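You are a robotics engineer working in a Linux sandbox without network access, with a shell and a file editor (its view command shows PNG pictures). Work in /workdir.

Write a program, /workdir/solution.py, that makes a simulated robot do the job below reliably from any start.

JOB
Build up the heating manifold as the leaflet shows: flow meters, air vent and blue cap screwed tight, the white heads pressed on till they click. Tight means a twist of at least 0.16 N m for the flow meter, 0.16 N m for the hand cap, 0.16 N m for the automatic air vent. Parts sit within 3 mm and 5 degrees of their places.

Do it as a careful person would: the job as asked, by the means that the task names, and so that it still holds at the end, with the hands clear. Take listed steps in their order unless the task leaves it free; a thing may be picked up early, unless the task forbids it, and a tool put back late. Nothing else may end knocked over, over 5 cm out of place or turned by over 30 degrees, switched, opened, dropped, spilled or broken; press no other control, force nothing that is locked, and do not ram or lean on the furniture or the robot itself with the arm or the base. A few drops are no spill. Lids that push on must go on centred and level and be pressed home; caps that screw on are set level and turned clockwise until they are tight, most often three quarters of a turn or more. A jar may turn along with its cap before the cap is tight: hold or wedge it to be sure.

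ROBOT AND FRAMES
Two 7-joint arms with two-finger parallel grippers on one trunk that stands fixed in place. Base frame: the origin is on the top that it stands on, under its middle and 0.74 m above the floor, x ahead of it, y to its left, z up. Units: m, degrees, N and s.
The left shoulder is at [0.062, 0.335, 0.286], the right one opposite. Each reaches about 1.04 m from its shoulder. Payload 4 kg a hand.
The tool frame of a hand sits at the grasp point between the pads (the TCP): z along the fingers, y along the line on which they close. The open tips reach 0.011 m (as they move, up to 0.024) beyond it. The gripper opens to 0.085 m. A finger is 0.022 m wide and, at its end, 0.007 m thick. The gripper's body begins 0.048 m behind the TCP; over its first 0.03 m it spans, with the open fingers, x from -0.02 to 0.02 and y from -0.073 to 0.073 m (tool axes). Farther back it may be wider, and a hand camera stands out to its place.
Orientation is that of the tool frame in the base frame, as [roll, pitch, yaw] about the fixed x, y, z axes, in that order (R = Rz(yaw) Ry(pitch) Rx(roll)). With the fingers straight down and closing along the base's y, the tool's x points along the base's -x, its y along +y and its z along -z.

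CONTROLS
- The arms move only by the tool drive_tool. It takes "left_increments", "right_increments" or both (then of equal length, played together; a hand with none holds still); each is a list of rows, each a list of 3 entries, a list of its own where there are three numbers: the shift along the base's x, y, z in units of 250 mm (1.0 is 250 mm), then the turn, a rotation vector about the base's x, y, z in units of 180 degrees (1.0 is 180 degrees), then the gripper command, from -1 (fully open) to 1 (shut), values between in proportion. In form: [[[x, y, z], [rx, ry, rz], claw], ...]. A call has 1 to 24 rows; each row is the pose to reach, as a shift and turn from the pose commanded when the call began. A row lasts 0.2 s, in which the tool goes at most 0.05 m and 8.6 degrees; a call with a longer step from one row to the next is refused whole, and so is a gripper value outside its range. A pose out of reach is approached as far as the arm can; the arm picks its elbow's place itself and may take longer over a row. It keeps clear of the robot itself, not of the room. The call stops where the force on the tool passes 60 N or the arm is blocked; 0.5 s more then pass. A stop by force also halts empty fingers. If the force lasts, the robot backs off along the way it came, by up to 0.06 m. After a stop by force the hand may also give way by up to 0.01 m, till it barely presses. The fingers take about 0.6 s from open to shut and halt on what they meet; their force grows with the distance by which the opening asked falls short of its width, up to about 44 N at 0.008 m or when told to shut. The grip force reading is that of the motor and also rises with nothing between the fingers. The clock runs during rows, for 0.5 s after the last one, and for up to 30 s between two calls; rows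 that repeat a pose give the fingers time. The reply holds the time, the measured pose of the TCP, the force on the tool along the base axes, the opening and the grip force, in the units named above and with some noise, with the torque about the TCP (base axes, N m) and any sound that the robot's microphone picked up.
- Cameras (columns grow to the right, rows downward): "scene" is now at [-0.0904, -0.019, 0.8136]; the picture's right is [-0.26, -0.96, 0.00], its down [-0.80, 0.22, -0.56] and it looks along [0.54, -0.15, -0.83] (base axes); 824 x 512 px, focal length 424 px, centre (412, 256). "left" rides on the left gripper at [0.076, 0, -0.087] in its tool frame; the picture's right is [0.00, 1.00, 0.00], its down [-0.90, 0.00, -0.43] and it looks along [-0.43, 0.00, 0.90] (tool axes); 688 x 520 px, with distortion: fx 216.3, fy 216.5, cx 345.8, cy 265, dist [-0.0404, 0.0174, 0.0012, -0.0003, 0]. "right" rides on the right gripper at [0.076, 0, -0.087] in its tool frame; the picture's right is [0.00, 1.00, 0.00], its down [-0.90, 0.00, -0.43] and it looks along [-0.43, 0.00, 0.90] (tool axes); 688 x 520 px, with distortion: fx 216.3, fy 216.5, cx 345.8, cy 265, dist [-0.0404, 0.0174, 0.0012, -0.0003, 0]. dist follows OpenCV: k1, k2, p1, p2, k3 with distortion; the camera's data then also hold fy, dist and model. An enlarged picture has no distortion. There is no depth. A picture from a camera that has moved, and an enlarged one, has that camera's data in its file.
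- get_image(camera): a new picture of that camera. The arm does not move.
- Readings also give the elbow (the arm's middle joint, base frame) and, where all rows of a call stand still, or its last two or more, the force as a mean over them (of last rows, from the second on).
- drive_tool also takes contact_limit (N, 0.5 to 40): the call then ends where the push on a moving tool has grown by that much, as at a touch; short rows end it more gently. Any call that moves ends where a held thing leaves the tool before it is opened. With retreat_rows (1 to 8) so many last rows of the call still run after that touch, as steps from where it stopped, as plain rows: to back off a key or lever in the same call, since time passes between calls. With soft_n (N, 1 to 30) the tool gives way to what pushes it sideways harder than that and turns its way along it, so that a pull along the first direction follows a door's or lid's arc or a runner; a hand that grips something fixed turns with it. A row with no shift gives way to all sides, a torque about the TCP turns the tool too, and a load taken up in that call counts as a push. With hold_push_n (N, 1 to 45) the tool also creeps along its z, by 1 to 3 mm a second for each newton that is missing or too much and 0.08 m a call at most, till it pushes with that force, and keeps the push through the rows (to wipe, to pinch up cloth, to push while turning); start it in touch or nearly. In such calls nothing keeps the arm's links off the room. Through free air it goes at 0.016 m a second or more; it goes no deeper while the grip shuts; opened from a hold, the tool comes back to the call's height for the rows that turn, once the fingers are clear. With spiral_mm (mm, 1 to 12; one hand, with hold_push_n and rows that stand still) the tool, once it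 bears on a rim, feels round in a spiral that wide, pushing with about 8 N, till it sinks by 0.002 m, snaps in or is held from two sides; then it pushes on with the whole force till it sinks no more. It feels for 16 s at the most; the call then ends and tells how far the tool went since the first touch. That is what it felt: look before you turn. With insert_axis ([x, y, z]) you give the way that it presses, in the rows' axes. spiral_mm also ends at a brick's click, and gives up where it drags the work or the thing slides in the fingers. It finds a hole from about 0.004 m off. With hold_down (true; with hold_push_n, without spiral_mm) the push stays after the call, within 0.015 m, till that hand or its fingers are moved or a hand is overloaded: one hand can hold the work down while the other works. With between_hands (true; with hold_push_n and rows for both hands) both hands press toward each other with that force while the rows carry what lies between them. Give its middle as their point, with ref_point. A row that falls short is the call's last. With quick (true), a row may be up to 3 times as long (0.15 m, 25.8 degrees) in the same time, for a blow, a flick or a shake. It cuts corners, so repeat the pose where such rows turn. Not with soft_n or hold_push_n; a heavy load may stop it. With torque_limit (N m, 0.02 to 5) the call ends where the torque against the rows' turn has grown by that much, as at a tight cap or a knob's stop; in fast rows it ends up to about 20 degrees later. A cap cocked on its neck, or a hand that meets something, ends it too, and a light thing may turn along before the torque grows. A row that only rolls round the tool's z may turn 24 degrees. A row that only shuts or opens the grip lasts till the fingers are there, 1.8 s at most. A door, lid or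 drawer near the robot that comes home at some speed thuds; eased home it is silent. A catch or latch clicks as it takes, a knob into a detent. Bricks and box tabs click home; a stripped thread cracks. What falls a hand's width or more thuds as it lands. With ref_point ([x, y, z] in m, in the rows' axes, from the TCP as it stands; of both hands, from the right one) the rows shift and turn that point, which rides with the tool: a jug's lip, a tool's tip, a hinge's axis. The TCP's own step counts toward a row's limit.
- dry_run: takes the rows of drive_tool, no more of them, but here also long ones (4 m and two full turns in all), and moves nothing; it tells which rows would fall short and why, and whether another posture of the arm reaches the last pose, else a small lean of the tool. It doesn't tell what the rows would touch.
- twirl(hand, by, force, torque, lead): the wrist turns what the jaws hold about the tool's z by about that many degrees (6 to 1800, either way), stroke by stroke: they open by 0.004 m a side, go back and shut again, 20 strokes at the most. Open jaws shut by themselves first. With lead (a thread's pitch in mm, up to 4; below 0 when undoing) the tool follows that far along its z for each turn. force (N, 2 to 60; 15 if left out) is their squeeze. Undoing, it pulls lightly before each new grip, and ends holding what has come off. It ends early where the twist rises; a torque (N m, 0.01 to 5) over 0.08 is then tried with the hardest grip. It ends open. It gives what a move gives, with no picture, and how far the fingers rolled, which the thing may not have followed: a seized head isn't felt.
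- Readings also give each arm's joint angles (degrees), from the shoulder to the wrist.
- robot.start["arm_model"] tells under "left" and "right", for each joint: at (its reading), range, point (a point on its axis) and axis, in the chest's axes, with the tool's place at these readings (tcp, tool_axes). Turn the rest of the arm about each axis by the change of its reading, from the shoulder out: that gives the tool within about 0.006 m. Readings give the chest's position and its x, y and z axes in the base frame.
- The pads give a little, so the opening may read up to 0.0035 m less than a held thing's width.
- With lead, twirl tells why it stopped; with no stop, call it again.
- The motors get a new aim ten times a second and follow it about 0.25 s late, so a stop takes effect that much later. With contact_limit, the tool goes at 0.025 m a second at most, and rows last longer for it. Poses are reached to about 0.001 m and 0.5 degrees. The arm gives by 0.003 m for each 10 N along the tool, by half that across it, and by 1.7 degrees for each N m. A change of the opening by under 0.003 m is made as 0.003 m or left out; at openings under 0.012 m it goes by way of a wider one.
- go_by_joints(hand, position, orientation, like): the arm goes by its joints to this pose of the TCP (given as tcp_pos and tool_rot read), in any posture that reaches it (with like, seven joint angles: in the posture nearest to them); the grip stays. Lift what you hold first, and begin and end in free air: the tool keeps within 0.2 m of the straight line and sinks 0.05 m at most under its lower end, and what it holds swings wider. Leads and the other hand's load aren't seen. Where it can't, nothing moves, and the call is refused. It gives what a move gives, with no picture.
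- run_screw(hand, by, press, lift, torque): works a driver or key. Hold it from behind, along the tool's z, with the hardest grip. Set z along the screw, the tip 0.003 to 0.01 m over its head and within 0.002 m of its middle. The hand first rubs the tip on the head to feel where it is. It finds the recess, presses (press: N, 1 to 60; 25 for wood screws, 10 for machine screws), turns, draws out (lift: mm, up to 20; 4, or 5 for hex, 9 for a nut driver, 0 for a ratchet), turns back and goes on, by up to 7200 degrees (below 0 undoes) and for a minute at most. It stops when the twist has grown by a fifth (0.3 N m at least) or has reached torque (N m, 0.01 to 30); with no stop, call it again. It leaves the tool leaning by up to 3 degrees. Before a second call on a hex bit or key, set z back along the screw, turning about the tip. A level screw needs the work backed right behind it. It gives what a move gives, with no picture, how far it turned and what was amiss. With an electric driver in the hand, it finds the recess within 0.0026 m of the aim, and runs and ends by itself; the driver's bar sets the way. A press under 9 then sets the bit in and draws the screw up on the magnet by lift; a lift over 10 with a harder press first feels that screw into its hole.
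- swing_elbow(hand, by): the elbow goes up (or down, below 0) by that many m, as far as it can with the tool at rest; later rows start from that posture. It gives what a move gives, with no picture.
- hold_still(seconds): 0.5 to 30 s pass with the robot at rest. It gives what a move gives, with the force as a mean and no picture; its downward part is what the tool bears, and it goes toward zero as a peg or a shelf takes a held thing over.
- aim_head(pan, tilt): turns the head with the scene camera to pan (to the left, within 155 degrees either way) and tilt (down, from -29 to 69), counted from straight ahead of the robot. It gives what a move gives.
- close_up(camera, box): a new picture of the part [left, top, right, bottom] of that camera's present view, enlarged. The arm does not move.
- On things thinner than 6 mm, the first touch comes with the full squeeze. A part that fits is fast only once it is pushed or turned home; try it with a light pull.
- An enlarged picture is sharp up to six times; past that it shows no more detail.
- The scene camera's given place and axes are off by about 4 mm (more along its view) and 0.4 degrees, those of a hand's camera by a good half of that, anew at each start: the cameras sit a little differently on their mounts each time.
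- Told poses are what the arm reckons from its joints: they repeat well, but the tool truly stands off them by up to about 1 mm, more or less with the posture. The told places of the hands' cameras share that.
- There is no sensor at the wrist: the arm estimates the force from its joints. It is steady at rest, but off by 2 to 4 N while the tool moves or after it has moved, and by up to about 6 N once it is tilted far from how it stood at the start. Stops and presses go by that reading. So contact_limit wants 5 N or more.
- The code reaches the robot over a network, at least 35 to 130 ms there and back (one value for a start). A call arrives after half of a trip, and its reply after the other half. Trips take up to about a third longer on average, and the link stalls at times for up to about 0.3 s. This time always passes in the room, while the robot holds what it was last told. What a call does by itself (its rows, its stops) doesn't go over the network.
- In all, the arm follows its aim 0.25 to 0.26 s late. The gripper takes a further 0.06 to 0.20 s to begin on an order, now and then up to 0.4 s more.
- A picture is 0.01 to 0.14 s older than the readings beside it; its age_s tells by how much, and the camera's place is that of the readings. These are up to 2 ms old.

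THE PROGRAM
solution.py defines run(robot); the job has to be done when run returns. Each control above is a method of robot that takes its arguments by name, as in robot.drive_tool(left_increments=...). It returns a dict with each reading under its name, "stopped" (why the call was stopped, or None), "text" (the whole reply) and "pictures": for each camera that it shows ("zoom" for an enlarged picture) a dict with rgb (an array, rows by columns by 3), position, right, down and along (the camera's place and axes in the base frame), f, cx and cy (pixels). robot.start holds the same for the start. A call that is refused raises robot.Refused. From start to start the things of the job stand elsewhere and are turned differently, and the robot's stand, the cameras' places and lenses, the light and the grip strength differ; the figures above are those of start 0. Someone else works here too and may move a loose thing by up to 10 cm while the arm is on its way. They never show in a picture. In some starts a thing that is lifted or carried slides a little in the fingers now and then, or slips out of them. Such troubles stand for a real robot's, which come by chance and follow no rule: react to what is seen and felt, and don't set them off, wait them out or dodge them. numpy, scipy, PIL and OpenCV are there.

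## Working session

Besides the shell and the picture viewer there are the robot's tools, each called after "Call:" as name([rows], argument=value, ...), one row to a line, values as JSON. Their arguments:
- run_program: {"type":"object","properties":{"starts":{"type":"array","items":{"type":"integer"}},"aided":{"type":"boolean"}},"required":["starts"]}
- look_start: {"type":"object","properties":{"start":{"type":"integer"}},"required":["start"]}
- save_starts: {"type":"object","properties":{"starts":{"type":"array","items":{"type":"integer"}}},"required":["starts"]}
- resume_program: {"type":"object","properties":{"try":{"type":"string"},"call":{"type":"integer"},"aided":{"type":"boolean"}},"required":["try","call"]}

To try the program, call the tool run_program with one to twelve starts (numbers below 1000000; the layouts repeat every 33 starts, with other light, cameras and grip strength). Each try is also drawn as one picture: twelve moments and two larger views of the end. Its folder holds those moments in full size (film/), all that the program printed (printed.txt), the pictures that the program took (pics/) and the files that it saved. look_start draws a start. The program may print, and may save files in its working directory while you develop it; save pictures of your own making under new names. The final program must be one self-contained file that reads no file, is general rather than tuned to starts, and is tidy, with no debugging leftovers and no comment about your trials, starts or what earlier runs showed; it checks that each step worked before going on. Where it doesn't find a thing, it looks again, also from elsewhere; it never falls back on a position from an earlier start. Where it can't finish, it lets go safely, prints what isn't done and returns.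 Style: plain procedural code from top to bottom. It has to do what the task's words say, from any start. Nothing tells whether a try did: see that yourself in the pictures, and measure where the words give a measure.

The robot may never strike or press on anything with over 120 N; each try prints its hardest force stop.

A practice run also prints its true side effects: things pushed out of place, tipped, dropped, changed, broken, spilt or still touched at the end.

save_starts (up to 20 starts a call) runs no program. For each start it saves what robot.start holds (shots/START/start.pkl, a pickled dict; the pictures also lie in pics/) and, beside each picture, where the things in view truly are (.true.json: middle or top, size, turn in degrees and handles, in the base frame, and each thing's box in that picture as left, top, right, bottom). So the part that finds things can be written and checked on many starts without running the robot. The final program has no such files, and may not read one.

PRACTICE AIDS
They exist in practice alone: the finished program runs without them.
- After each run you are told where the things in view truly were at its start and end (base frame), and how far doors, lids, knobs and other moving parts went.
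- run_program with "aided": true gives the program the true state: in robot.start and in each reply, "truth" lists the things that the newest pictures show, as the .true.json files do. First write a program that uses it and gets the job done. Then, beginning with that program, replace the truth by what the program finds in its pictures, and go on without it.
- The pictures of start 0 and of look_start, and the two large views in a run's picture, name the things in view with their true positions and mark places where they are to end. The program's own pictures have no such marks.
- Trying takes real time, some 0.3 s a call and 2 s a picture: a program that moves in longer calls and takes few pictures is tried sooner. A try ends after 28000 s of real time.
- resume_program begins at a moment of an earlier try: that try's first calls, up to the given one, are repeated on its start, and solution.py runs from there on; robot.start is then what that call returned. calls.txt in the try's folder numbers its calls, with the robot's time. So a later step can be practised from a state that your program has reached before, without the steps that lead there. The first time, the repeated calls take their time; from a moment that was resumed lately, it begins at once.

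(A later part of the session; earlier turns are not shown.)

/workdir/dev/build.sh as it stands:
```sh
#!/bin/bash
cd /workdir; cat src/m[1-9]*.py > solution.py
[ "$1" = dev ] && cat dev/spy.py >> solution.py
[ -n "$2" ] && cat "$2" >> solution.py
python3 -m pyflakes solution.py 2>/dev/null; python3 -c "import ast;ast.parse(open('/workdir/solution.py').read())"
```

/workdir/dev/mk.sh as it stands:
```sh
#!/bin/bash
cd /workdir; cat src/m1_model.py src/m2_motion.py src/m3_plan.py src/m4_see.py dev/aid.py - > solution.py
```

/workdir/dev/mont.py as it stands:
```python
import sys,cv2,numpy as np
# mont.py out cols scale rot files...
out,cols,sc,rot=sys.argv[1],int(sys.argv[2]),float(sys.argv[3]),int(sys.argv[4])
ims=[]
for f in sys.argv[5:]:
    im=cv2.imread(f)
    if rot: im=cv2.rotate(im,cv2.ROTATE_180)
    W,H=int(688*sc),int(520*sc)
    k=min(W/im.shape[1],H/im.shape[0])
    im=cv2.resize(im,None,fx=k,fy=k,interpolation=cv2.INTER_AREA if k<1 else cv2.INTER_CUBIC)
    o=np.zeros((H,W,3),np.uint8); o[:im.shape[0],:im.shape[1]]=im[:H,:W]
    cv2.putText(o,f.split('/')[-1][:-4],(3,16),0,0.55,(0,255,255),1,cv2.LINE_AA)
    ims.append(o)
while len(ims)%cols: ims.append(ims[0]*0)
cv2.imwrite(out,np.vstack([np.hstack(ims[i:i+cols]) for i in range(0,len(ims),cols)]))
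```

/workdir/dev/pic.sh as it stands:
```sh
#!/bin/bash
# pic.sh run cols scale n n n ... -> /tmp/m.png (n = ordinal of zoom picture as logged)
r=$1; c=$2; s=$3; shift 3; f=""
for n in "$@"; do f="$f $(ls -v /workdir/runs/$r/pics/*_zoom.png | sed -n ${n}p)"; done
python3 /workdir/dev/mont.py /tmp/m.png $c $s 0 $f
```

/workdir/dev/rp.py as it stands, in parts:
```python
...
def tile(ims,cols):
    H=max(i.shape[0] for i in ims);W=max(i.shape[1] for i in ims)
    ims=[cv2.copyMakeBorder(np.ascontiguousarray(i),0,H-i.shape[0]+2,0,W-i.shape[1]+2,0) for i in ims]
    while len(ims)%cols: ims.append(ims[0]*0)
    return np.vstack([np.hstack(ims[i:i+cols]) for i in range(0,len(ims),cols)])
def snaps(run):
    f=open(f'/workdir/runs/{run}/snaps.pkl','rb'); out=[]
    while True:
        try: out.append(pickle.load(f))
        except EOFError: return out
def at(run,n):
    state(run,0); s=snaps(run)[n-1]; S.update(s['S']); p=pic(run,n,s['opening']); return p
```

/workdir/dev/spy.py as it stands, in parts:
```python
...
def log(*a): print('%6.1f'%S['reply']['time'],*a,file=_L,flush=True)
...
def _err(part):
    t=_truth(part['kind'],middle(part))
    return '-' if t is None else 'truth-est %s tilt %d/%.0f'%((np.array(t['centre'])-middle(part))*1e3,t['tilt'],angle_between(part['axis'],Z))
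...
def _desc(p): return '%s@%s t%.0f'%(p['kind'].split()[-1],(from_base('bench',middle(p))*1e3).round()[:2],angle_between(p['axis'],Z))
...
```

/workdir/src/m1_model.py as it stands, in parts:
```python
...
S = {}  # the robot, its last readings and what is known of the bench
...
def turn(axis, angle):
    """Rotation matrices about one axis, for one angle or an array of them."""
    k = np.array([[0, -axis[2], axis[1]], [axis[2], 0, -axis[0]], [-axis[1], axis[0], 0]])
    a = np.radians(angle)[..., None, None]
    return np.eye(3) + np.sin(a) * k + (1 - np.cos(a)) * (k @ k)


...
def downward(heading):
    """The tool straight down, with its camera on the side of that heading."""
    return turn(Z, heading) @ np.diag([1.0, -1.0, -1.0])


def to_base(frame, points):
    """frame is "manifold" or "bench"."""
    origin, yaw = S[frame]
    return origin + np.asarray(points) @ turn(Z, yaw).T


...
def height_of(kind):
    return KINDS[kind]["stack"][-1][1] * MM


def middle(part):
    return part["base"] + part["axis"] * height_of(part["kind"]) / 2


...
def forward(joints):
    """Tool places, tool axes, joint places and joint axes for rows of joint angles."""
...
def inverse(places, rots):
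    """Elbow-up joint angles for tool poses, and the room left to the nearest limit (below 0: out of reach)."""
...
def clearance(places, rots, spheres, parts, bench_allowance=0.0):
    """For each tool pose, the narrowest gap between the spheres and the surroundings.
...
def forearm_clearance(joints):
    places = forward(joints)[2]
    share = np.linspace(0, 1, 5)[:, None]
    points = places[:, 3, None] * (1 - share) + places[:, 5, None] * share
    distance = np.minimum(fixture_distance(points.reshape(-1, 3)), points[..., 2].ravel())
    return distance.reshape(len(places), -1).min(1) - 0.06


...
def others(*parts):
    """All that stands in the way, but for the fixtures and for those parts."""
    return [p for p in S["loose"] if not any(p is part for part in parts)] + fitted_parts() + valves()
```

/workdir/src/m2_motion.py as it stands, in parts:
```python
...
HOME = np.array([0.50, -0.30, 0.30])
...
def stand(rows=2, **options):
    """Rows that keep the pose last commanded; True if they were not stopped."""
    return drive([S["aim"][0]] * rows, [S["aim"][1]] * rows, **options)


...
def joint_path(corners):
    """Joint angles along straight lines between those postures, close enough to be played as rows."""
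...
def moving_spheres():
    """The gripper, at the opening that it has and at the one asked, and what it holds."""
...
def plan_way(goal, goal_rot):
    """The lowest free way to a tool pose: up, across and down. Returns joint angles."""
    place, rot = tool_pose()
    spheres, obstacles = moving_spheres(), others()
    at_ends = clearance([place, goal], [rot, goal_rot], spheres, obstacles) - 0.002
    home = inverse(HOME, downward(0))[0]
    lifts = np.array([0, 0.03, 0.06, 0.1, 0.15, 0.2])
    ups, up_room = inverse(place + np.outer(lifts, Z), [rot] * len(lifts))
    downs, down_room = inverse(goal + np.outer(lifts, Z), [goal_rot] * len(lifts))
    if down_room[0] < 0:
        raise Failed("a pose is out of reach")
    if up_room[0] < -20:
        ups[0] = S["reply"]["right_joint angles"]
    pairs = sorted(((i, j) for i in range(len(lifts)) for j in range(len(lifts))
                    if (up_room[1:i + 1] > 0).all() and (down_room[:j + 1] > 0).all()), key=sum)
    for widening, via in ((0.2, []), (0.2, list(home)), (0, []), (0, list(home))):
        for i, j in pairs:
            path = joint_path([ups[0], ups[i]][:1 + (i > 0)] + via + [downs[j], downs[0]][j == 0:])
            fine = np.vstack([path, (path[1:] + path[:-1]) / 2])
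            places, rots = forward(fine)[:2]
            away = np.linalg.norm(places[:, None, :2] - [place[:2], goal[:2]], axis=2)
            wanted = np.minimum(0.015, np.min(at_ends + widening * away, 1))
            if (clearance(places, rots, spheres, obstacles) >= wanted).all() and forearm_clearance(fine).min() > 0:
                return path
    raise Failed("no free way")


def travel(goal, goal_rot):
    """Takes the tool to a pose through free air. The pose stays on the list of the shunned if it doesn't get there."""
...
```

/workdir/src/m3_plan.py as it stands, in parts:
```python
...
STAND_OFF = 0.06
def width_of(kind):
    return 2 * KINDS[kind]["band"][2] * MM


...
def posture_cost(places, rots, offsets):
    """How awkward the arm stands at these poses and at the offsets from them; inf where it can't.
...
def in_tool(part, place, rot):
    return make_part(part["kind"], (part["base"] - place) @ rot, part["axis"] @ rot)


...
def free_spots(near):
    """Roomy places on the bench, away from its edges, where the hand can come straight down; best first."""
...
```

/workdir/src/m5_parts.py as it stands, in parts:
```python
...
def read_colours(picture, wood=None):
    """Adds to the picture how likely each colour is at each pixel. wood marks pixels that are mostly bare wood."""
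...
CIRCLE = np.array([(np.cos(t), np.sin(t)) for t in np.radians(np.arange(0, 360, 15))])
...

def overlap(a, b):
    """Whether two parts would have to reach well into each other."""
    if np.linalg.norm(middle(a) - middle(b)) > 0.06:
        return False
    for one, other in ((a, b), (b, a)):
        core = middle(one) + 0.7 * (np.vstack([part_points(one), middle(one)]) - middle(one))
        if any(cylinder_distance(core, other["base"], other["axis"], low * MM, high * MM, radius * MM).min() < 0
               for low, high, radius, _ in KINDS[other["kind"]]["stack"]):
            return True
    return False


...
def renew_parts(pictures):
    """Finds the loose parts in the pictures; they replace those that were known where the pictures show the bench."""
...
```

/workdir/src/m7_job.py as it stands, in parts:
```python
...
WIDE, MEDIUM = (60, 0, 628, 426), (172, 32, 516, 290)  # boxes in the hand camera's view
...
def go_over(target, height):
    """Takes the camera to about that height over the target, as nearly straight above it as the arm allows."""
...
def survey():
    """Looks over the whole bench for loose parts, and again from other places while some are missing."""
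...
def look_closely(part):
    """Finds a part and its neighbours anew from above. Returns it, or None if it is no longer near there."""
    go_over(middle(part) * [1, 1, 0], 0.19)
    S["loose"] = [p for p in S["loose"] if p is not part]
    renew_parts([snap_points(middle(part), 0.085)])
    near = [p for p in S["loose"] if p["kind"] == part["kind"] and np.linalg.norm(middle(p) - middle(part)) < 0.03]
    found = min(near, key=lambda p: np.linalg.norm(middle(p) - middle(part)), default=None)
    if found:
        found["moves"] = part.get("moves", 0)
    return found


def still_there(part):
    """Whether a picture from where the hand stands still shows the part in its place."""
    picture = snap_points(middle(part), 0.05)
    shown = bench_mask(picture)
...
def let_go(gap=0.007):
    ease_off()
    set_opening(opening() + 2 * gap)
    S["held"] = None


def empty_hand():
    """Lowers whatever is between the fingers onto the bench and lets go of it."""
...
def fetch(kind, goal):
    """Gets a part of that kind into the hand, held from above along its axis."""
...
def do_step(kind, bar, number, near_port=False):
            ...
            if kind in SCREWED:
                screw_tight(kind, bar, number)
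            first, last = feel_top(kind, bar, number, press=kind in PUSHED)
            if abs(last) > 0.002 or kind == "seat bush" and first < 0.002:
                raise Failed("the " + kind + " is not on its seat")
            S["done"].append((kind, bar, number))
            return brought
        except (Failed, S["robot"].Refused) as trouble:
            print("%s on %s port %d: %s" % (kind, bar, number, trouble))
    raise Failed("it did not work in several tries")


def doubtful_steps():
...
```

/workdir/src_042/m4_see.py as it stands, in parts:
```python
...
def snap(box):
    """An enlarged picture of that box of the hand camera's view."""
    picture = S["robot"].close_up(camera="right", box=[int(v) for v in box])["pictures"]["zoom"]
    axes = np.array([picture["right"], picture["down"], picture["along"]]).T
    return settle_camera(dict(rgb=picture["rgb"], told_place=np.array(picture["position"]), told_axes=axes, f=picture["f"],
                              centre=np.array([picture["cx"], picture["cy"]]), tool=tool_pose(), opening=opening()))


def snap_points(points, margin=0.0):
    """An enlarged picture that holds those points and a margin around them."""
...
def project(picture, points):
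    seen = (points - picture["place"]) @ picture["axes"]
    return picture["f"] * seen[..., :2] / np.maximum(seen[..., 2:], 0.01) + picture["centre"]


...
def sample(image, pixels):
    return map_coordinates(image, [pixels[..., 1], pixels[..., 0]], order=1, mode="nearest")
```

```bash
cd /workdir && grep -v "   #" runs/050_start28/log.txt | cut -c1-170 | tail -n +4; echo; grep -v "   #" runs/050_start29/log.txt | cut -c1-170 | tail -n +4
```

```text
  87.1 look head@[-447.   44.] t90 -> head@[-446.   44.] t90 m0.88 truth-est [-0.5 -0.2  0. ] tilt 90/90 pic 15
  87.1 grip then 180 w 38 cost 1.8 margin 14.5 gap 7 lean 30 call 35
  98.1 picked True w 0.0382
 114.7 set head@[-458.   45.] t180
 118.7 VIEW actuator head 0 0.19 pic 16 truth-est [ 0.1 -0.3  0. ] tilt 180/180
 120.8 VIEW actuator head 0 0.125 pic 17 truth-est [ 0.1 -0.3  0. ] tilt 180/180
 122.5 VIEW actuator head 0.12 0.14 pic 18 truth-est [ 0.1 -0.3  0. ] tilt 180/180
 125.3 VIEW actuator head -0.12 0.14 pic 19 truth-est [ 0.1 -0.3  0. ] tilt 180/180
 127.7 VIEW actuator head 0.08 0.3 pic 20 truth-est [ 0.1 -0.3  0. ] tilt 180/180
 129.4 look head@[-458.   45.] t180 -> head@[-457.   45.] t180 m0.90 truth-est [-1.1  0.1  0. ] tilt 180/180 pic 21
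 134.2 look cap@[-144.  276.] t0 -> cap@[-145.  277.] t0 m0.78 - pic 22
 134.2 grip then 90 w 31 cost 5.8 margin 4.6 gap 7 lean 30 call 58
 150.2 picked True w 0.0317
 171.6 set cap@[-593.  330.] t90
 175.5 VIEW hand cap 0 0.19 pic 23 -
 177.5 VIEW hand cap 0 0.125 pic 24 -
 179.4 VIEW hand cap 0.12 0.14 pic 25 -
 183.9 VIEW hand cap -0.12 0.14 pic 26 -
 187.4 VIEW hand cap 0.08 0.3 pic 27 -
 189.9 look cap@[-593.  330.] t90 -> cap@[-594.  329.] t90 m0.69 - pic 28
 193.9 VIEW lock ring start 0 0.19 pic 29 truth-est [-0.9 -0.8  0. ] tilt 0/0
 196.2 VIEW lock ring start 0 0.125 pic 30 truth-est [-0.9 -0.8  0. ] tilt 0/0
 197.8 VIEW lock ring start 0.12 0.14 pic 31 truth-est [-0.9 -0.8  0. ] tilt 0/0
 201.5 VIEW lock ring start -0.12 0.14 pic 32 truth-est [-0.9 -0.8  0. ] tilt 0/0
 204.6 VIEW lock ring start 0.08 0.3 pic 33 truth-est [-0.9 -0.8  0. ] tilt 0/0
 207.0 look ring@[-518.   66.] t0 -> ring@[-519.   66.] t0 m0.93 truth-est [-0.4 -0.5  0. ] tilt 0/0 pic 34
 207.0 grip then 90 w 27 cost 3.5 margin 8.4 gap 7 lean 50 call 92
 218.8 picked True w 0.0274
 232.1 set ring@[-518.  120.] t90
 235.2 look ring@[-518.  120.] t90 -> ring@[-519.  120.] t90 m0.94 truth-est [-0.8  0.2  0.5] tilt 90/90 pic 35
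 235.2 grip then 180 w 27 cost 3.2 margin 11.2 gap 7 lean 30 call 102
 245.2 picked True w 0.0277
 260.5 set ring@[-503.  210.] t180
 274.9 VIEW lock ring 0 0.19 pic 36 truth-est [ 0.7 -0.5  0. ] tilt 180/180
 276.4 VIEW lock ring 0 0.125 pic 37 truth-est [ 0.7 -0.5  0. ] tilt 180/180
 279.1 VIEW lock ring 0.12 0.14 pic 38 truth-est [ 0.7 -0.5  0. ] tilt 180/180
 283.4 VIEW lock ring -0.12 0.14 pic 39 truth-est [ 0.7 -0.5  0. ] tilt 180/180
 286.0 VIEW lock ring 0.08 0.3 pic 40 truth-est [ 0.7 -0.5  0. ] tilt 180/180
 286.0 straighten [-33.9, 40.6, -60.1, 86.9, 35.7, 73.6, 109.6]
 297.4 look ring@[-503.  210.] t180 -> ring@[-501.  209.] t0 m0.94 truth-est [-1.2  0.1  0. ] tilt 180/0 pic 41
 301.2 VIEW seat bush start 0 0.19 pic 42 truth-est [-0.9  0.   0.5] tilt 0/0
 302.4 VIEW seat bush start 0 0.125 pic 43 truth-est [-0.9  0.   0.5] tilt 0/0
 306.1 VIEW seat bush start 0.12 0.14 pic 44 truth-est [-0.9  0.   0.5] tilt 0/0
 309.2 VIEW seat bush start -0.12 0.14 pic 45 truth-est [-0.9  0.   0.5] tilt 0/0
 311.7 VIEW seat bush start 0.08 0.3 pic 46 truth-est [-0.9  0.   0.5] tilt 0/0
 313.4 look bush@[-281.  125.] t0 -> bush@[-281.  125.] t0 m0.88 truth-est [-0.7 -0.1  0.5] tilt 0/0 pic 47
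 313.4 grip then 90 w 16 cost 5.5 margin 6.8 gap 7 lean 30 call 139
 325.3 picked True w 0.0158
 340.7 set bush@[-233.   75.] t90
 345.6 look bush@[-233.   75.] t90 -> bush@[-231.   75.] t90 m0.68 truth-est [-0.9  0.7  0. ] tilt 90/90 pic 48
 345.6 EXC TypeError("'NoneType' object is not subscriptable")
 350.1 end 0 cpu 54

  91.1 look head@[-342.   49.] t90 -> head@[-342.   49.] t90 m0.88 truth-est [ 0.8 -0.8  0. ] tilt 90/90 pic 15
  91.1 grip then 180 w 38 cost 1.4 margin 9.8 gap 7 lean 50 call 35
 107.7 picked True w 0.038
 122.4 set head@[-353.   45.] t180
 125.3 VIEW actuator head 0 0.19 pic 16 truth-est [0.3 0.1 0. ] tilt 180/180
 130.0 VIEW actuator head 0 0.125 pic 17 truth-est [0.3 0.1 0. ] tilt 180/180
 132.3 VIEW actuator head 0.12 0.14 pic 18 truth-est [0.3 0.1 0. ] tilt 180/180
 135.1 VIEW actuator head -0.12 0.14 pic 19 truth-est [0.3 0.1 0. ] tilt 180/180
 137.2 VIEW actuator head 0.08 0.3 pic 20 truth-est [0.3 0.1 0. ] tilt 180/180
 138.8 look head@[-353.   45.] t180 -> head@[-353.   46.] t180 m0.89 truth-est [ 0.6 -0.8  0. ] tilt 180/180 pic 21
 144.7 look cap@[-62. 242.] t0 -> cap@[-61. 242.] t0 m0.82 - pic 22
 144.7 grip then 90 w 31 cost 1.9 margin 11.1 gap 7 lean 50 call 59
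 156.8 picked True w 0.032
 171.9 set cap@[-203.   60.] t90
 174.8 VIEW hand cap 0 0.19 pic 23 -
 179.4 VIEW hand cap 0 0.125 pic 24 -
 181.0 VIEW hand cap 0.12 0.14 pic 25 -
 184.0 VIEW hand cap -0.12 0.14 pic 26 -
 186.9 VIEW hand cap 0.08 0.3 pic 27 -
 188.5 look cap@[-203.   60.] t90 -> cap@[-200.   60.] t90 m0.88 - pic 28
 194.1 VIEW lock ring start 0 0.19 pic 29 truth-est [1.6 0.3 0. ] tilt 0/0
 195.7 VIEW lock ring start 0 0.125 pic 30 truth-est [1.6 0.3 0. ] tilt 0/0
 198.2 VIEW lock ring start 0.12 0.14 pic 31 truth-est [1.6 0.3 0. ] tilt 0/0
 203.0 VIEW lock ring start -0.12 0.14 pic 32 truth-est [1.6 0.3 0. ] tilt 0/0
 203.0 straighten [5.2, 45.8, -60.2, 128.4, 61.9, 44.5, 91.3]
 214.4 VIEW lock ring start 0.08 0.3 pic 33 truth-est [1.6 0.3 0. ] tilt 0/0
 216.5 look ring@[-522.  262.] t0 -> ring@[-520.  263.] t0 m0.94 truth-est [-0.5 -0.5  0. ] tilt 0/0 pic 34
 216.5 grip then 90 w 27 cost 4.2 margin 11.2 gap 7 lean 30 call 94
 230.0 picked True w 0.0281
 247.9 set ring@[-593.  330.] t90
 250.8 look ring@[-593.  330.] t90 -> ring@[-607.  322.] t90 m0.94 truth-est [-0.1  0.6  0.5] tilt 90/90 pic 35
 250.8 grip then 180 w 27 cost 4.0 margin 11.2 gap 7 lean 30 call 106
 259.5 picked True w 0.0271
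 275.9 set ring@[-593.  330.] t180
 278.8 VIEW lock ring 0 0.19 pic 36 truth-est [-0.2  0.5  0. ] tilt 180/180
 280.0 VIEW lock ring 0 0.125 pic 37 truth-est [-0.2  0.5  0. ] tilt 180/180
 285.5 VIEW lock ring 0.12 0.14 pic 38 truth-est [-0.2  0.5  0. ] tilt 180/180
 289.5 VIEW lock ring -0.12 0.14 pic 39 truth-est [-0.2  0.5  0. ] tilt 180/180
 292.1 VIEW lock ring 0.08 0.3 pic 40 truth-est [-0.2  0.5  0. ] tilt 180/180
 293.9 look ring@[-593.  330.] t180 -> ring@[-593.  330.] t0 m0.93 truth-est [-0.1  0.5  0. ] tilt 180/0 pic 41
 297.8 VIEW seat bush start 0 0.19 pic 42 truth-est [ 0.  -0.1  0.5] tilt 0/0
 298.8 VIEW seat bush start 0 0.125 pic 43 truth-est [ 0.  -0.1  0.5] tilt 0/0
 301.0 VIEW seat bush start 0.12 0.14 pic 44 truth-est [ 0.  -0.1  0.5] tilt 0/0
 305.0 VIEW seat bush start -0.12 0.14 pic 45 truth-est [ 0.  -0.1  0.5] tilt 0/0
 307.6 VIEW seat bush start 0.08 0.3 pic 46 truth-est [ 0.  -0.1  0.5] tilt 0/0
 309.2 look bush@[-406.   96.] t0 -> bush@[-406.   96.] t0 m0.89 truth-est [ 0.2 -0.1  0.5] tilt 0/0 pic 47
 309.2 grip then 90 w 16 cost 3.8 margin 10.6 gap 7 lean 30 call 139
 324.4 picked True w 0.0161
 337.6 set bush@[-518.  195.] t90
 340.3 look bush@[-518.  195.] t90 -> bush@[-515.  199.] t90 m0.72 truth-est [ 0.6 -0.3  0. ] tilt 90/90 pic 48
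 340.3 grip then 180 w 16 cost 4.6 margin 8.7 gap 7 lean 50 call 149
 350.3 picked True w 0.0156
 365.1 set bush@[-518.  195.] t180
 367.7 VIEW seat bush 0 0.19 pic 49 truth-est [-0.4  0.4  0.5] tilt 180/180
 377.4 VIEW seat bush 0 0.125 pic 50 truth-est [-0.4  0.4  0.5] tilt 180/180
 382.8 VIEW seat bush 0.12 0.14 pic 51 truth-est [-0.4  0.4  0.5] tilt 180/180
 386.8 VIEW seat bush -0.12 0.14 pic 52 truth-est [-0.4  0.4  0.5] tilt 180/180
 390.0 VIEW seat bush 0.08 0.3 pic 53 truth-est [-0.4  0.4  0.5] tilt 180/180
 392.3 look bush@[-518.  195.] t180 -> bush@[-518.  195.] t0 m0.88 truth-est [-0.1  0.   0.5] tilt 180/0 pic 54
 392.3 end 0 cpu 62
```

```bash
cd /workdir && dev/pic.sh 050_start29 4 0.42 30 31 37 38 43 44 50 51 17 18 25 26
```

```text
(no output)
```

View /tmp/m.png

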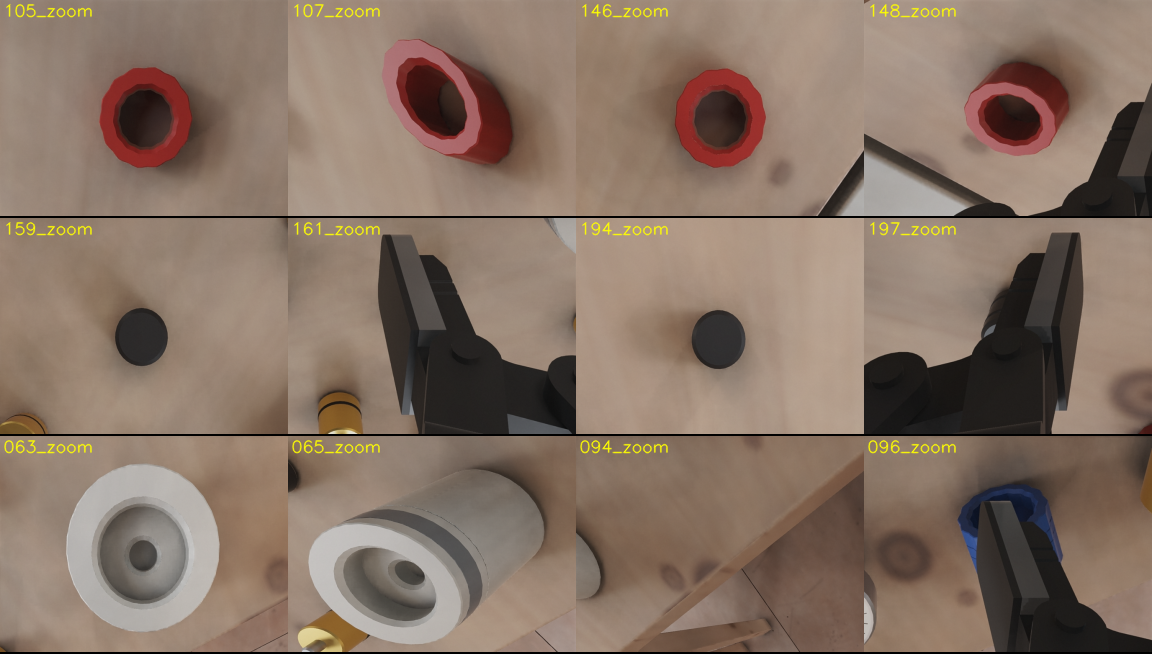

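```bash
cd /workdir && python3 - <<'E'
import re
p='src/m5_parts.py'; s=open(p).read()
s=s.replace('''def overlap(a, b):''','''def shows_hollow(picture, part):
    """Whether the upper end of a standing part is much darker in its middle than on its rim."""
    top, circle = middle(part) + height_of(part["kind"]) / 2 * Z, width_of(part["kind"]) / 2 * CIRCLE @ [X, Y]
    inner, rim = (np.median(sample(picture["shades"][..., 0], project(picture, top + np.multiply.outer(shares, circle))))
                  for shares in ([0.25, 0.4, 0.5, 0.6], [0.8, 0.85, 0.9]))
    return inner < rim - 0.25


def overlap(a, b):''')
open(p,'w').write(s)
p='src/m7_job.py'; s=open(p).read()
s=s.replace('''    renew_parts([snap_points(middle(part), 0.085)])
    near =''','''    picture = snap_points(middle(part), 0.085)
    renew_parts([picture])
    near =''')
s=s.replace('''        found["moves"] = part.get("moves", 0)
    return found
''','''        found["moves"] = part.get("moves", 0)
    if found and found["kind"] == "hand cap":  # only its hollow tells its ends apart; lying, it keeps the way that is known
        axis = part["axis"] if abs(found["axis"][2]) < 0.5 else -Z if shows_hollow(picture, found) else Z
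        if found["axis"] @ axis < 0:
            found.update(base=2 * middle(found) - found["base"], axis=-found["axis"])
    return found
''')
s=s.replace('''            print("%s on %s port %d: %s" % (kind, bar, number, trouble))
''','''            print("%s on %s port %d: %s" % (kind, bar, number, trouble))
            if failures % 2 and S["held"] and S["held"]["set_down_tilt"] is None:
                S["held"]["set_down_tilt"] = 0  # it may sit askew in the fingers, so it is set down and taken anew
''')
open(p,'w').write(s)
E
grep -n "no free way" -B12 -A6 runs/049_start24/log.txt | cut -c1-200 | head -60
```

```text
149- 787.7    #322 drive contact=12 [442.8 -87.8 134.5] F [-0.3, 1.2, -0.6] w 0.0396  
150- 788.5    #323 twirl by=1800 force=15 torque=0.35 lead=1.5 [443.3 -87.1 131.4] F [-1.3, 0.8, -0.3] w 0.0444  ['fingers rolled: 770.0', 'strokes: 5']
151- 848.0    #324 twirl by=1800 force=15 torque=0.35 lead=1.5 [442.6 -86.6 130.4] F [0.0, 1.4, 0.1] w 0.0444 the twist at the wrist rose to the torque asked for ['fingers rolled: 143.0', 'strokes: 3'
152- 874.2    #325 twirl by=1800 force=15 torque=0.35 lead=1.5 [442.6 -87.  130.8] F [-0.8, 0.5, 0.4] w 0.0444 the twist at the wrist rose to the torque asked for ['fingers rolled: 2.0', 'strokes: 2']
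153- 890.0    #329 drive contact=7 [442.5 -88.  177.4] F [-0.7, 0.9, 2.3] w 0.0 touch 
154- 894.0 felt ('flow meter', 'red', 2) [0.5 0.5]
155- 894.0 == ('flow meter', 'red', 3) call 330
156- 895.3 port red 3 origin [ 441.1 -127.     0. ] truth-est [-0.1 -0.9  0. ]
157- 898.6 look meter@[-534.  286.] t101 -> meter@[-534.  286.] t101 m0.78 truth-est [-0.5 -0.5 -0. ] tilt 101/101 pic 76
158- 898.6 grip then 101 w 30 cost 9.0 margin 9.9 gap 7 lean 12 call 334
159- 904.9    #337 drive contact=12 [259.5 -86.   29.3] F [-0.7, 0.0, 0.8] w 0.0435  
160- 910.8 picked True w 0.0295
161: 910.8 FAILED no free way call 339 pic 77
162: 910.8 FAILED no free way call 339 pic 77
163: 910.8 FAILED no free way call 339 pic 77
164: 910.8 FAILED no free way call 339 pic 77
165: 910.8 FAILED no free way call 339 pic 77
166- 933.6 port red 3 origin [ 441.2 -127.     0. ] truth-est [-0.2 -0.9  0. ]
167- 960.1 survey 11 of 11 pic 86 ring@[-508.   88.] t0; ring@[-335.   77.] t0; head@[-94. 295.] t90; head@[-121.  129.] t90; ring@[-294.   50.] t0; insert@[-289.   78.] t90; insert@[-411.   70.] t0; 
168- 991.1    #363 drive contact=6 [ 407.8 -253.    31.5] F [0.4, 0.7, 0.4] w 0.0295 touch 
169- 998.9 set meter@[-383.  120.] t101
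170-1000.3 look meter@[-383.  120.] t101 -> meter@[-383.  120.] t101 m0.80 truth-est [-0.5 -0.8 -0. ] tilt 101/101 pic 87
171-1000.3 grip then 0 w 30 cost 6.6 margin 11.4 gap 7 lean 41 call 367
```

```bash
cd /workdir && cat > dev/t_way.py <<'E'
exec(open('/workdir/dev/rp.py').read())
run='049_start24'
at(run,77); s=snaps(run)[76]
part=min(S['loose'],key=lambda p:np.linalg.norm(middle(p)-[0.26,-0.086,0]))
place,rot=s['tool']; place=place+STAND_OFF*rot[:,2]
print(place,rot,part)
S['held']=dict(in_tool(part,place,rot),width=0.0296); S['loose']=[p for p in S['loose'] if p is not part]
place=place+0.025*Z
j=inverse(place,rot)
S['reply']={'right_tcp_pos':place,'right_tool_rot':Rotation.from_matrix(rot).as_euler('xyz',degrees=True),'right_opening':0.0295,'right_joint angles':j[0][0]}
S['width']=0
print(j)
lifts=np.array([0,0.01,0.02,0.03,0.06,0.1,0.15,0.2])
ups,room=inverse(place+np.outer(lifts,Z),[rot]*len(lifts))
print(room, clearance(place+np.outer(lifts,Z),[rot]*len(lifts),moving_spheres(),others())*1e3, forearm_clearance(ups)*1e3)
back=place-np.outer(lifts,rot[:,2])
print(inverse(back,[rot]*len(lifts))[1],clearance(back,[rot]*len(lifts),moving_spheres(),others())*1e3)
try: print(len(plan_way(HOME,downward(0))))
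except Failed as e: print(e)
E
python3 dev/t_way.py
```

```text
[ 0.26 -0.09  0.03] [[-0.17  0.97  0.2 ]
 [ 0.98  0.16  0.06]
 [ 0.02  0.2  -0.98]] {'kind': 'flow meter', 'base': array([ 0.26, -0.08,  0.02]), 'axis': array([ 0.2 , -0.96, -0.19]), 'score': np.float64(1424.1212002332582), 'match': np.float64(0.7795171639305347), 'moves': 0}
(array([[ 58.29,  26.47,   0.  , 139.03,  54.31,   9.61, -11.86]]), array([4.61]))
[ 4.61  6.24  7.04  7.66  9.85 13.47 18.95 25.33] [ 16.    16.    16.    20.36  35.44  55.54  80.67 105.81] [120.06 123.51 127.44 131.81 137.69 137.74 138.26 138.94]
[ 4.61  6.14  6.49  6.85  8.29 11.   15.51 21.05] [ 16.    17.96  19.91  21.87  37.83  59.53  86.65 113.77]
no free way
```

```bash
cd /workdir && cat >> dev/t_way.py <<'E'
spheres,obstacles=moving_spheres(),others()
home=inverse(HOME,downward(0))[0]
print('home',home)
for i in (0,3,5,7):
    path=joint_path([ups[i],home[0]]); P,R=forward(path)[:2]
    print(lifts[i],len(path)); print(' c',np.round(clearance(P,R,spheres,obstacles)*1e3)); print(' z',np.round(P[:,2]*1e3)); print(' x',np.round(P[:,0]*1e3))
E
python3 dev/t_way.py | tail -18
```

```text
no free way
home [[ 3.72 18.82  0.   84.9   0.   76.28 -3.73]]
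0.0 19
 c [ 16.  -2. -10.  -7.  -9.   2.  14.  25.  38.  53.  68.  84. 101. 120. 139. 158. 178. 198. 218.]
 z [ 55.  64.  75.  86.  98. 110. 122. 135. 148. 161. 174. 187. 201. 216. 231. 247. 263. 281. 300.]
 x [259. 294. 326. 355. 381. 403. 423. 440. 453. 465. 474. 481. 486. 490. 494. 496. 498. 499. 500.]
0.03 17
 c [ 20.   2.  -5.  -3.  -0.  14.  20.  32.  55.  70.  91. 113. 130. 150. 172. 195. 218.]
 z [ 85.  94. 103. 113. 124. 135. 148. 160. 173. 187. 201. 216. 232. 248. 265. 282. 300.]
 x [259. 288. 315. 340. 363. 384. 403. 420. 436. 449. 461. 471. 479. 487. 492. 497. 500.]
0.1 17
 c [ 56.  49.  44.  29.  22.  26.  32.  43.  61.  76.  91. 141. 155. 168. 183. 200. 218.]
 z [155. 162. 170. 177. 185. 193. 202. 211. 220. 229. 238. 248. 258. 268. 279. 289. 300.]
 x [259. 280. 301. 321. 341. 359. 377. 395. 411. 426. 440. 453. 465. 476. 485. 493. 500.]
0.2 16
 c [106. 110. 116. 124. 135. 143. 147. 151. 158. 166. 173. 184. 192. 198. 207. 218.]
 z [255. 259. 263. 267. 270. 274. 277. 280. 283. 286. 289. 291. 294. 296. 298. 300.]
 x [259. 278. 297. 316. 335. 353. 371. 389. 406. 422. 438. 452. 466. 479. 490. 500.]
```

```bash
cd /workdir && cat >> dev/t_way.py <<'E'
print('----'); print(ups)
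for i in (3,5,7):
    path=joint_path([ups[0],ups[i],home[0]]); fine=np.vstack([path,(path[1:]+path[:-1])/2]); P,R=forward(fine)[:2]
    print(np.round(clearance(P,R,spheres,obstacles)*1e3).min(), forearm_clearance(fine).min())
print(clearance([place,HOME],[rot,downward(0)],spheres,obstacles), inverse(HOME+np.outer([0,0.03,0.06,.1,.15,.2],Z),[downward(0)]*6)[1])
E
python3 dev/t_way.py | sed -n '/----/,$p'
```

```text
----
[[ 58.29  26.47   0.   139.03  54.31   9.61 -11.86]
 [ 58.27  24.48   0.   138.53  44.05  11.24  -1.41]
 [ 58.27  22.54   0.   137.96  36.55  13.16   6.27]
 [ 58.26  20.65   0.   137.34  31.03  15.25  11.97]
 [ 58.25  15.32   0.   135.15  21.19  22.02  22.34]
 [ 58.25   9.14   0.   131.53  15.1   31.35  29.13]
 [ 58.24   2.98   0.   126.05  11.53  42.69  33.59]
 [ 58.24  -1.5    0.   119.67   9.73  53.36  36.28]]
-5.0 0.12005540634884926
9.0 0.12005540634884926
-1.0 0.12005540634884926
[0.02 0.22] [40.72 35.49 30.17 22.85 13.1   1.95]
```

```bash
cd /workdir && python3 - <<'E'
p='src/m2_motion.py'; s=open(p).read()
old="path = joint_path([ups[0], ups[i]][:1 + (i > 0)] + via + [downs[j], downs[0]][j == 0:])"
assert old in s
s=s.replace(old,"path = joint_path([*ups[:i + 1], *via, *downs[j::-1]])")
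open(p,'w').write(s)
E
python3 dev/t_way.py | sed -n 9p; python3 - <<'E'
exec(open('/workdir/dev/rp.py').read())
for run,n in (('049_start25',114),('049_start27',120),('049_start27',24),('049_start24',129)):
    p=at(run,n); cap=[q for q in snaps(run)[n]['S']['loose'] if q['kind']=='hand cap']
    read_colours(p); print(run,n,[shows_hollow(p,c) for c in cap])
E
cat > /tmp/xdrop2.py <<'E'
_cc=clear_corners; _pm=parts_missing
def clear_corners():
    global parts_missing,_STEP
    _cc(); parts_missing=lambda:0
    rng=np.random.default_rng(int(S['manifold'][0][0]*1e5))
    for kind in ('hand cap','actuator head','air vent','valve insert','thermometer'):
        try:
            fetch(kind,S['manifold'][0])
            spots=free_spots(to_base('bench',[-0.3,0.15,0])); spot=spots[0]*[1,1,0]+rng.uniform(0.06,0.12)*Z
            rots=np.array([turn(turn(Z,w)@X,rng.uniform(35,60))@downward(h) for w in range(0,360,30) for h in range(0,360,30)])
            pl=np.tile(spot,(len(rots),1)); c=posture_cost(pl,rots,[0.05*Z])+rng.uniform(0,1,len(rots))
            c[clearance(pl,rots,moving_spheres(),others())<0.015]=np.inf
            travel(spot,rots[c.argmin()]); let_go(0.015); stand(4)
            go_over(spot*[1,1,0],0.3); renew_parts([snap(MEDIUM)])
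            log('DROPPED',kind,[_desc(p)+' '+_err(p) for p in S['loose'] if p['kind']==kind])
        except Failed: empty_hand()
    parts_missing=_pm; survey()
E
dev/build.sh dev /tmp/xdrop2.py
```

```text
0.0 19
049_start25 114 [np.True_]
049_start27 120 [np.True_]
049_start27 24 [np.False_]
049_start24 129 [np.False_]
```

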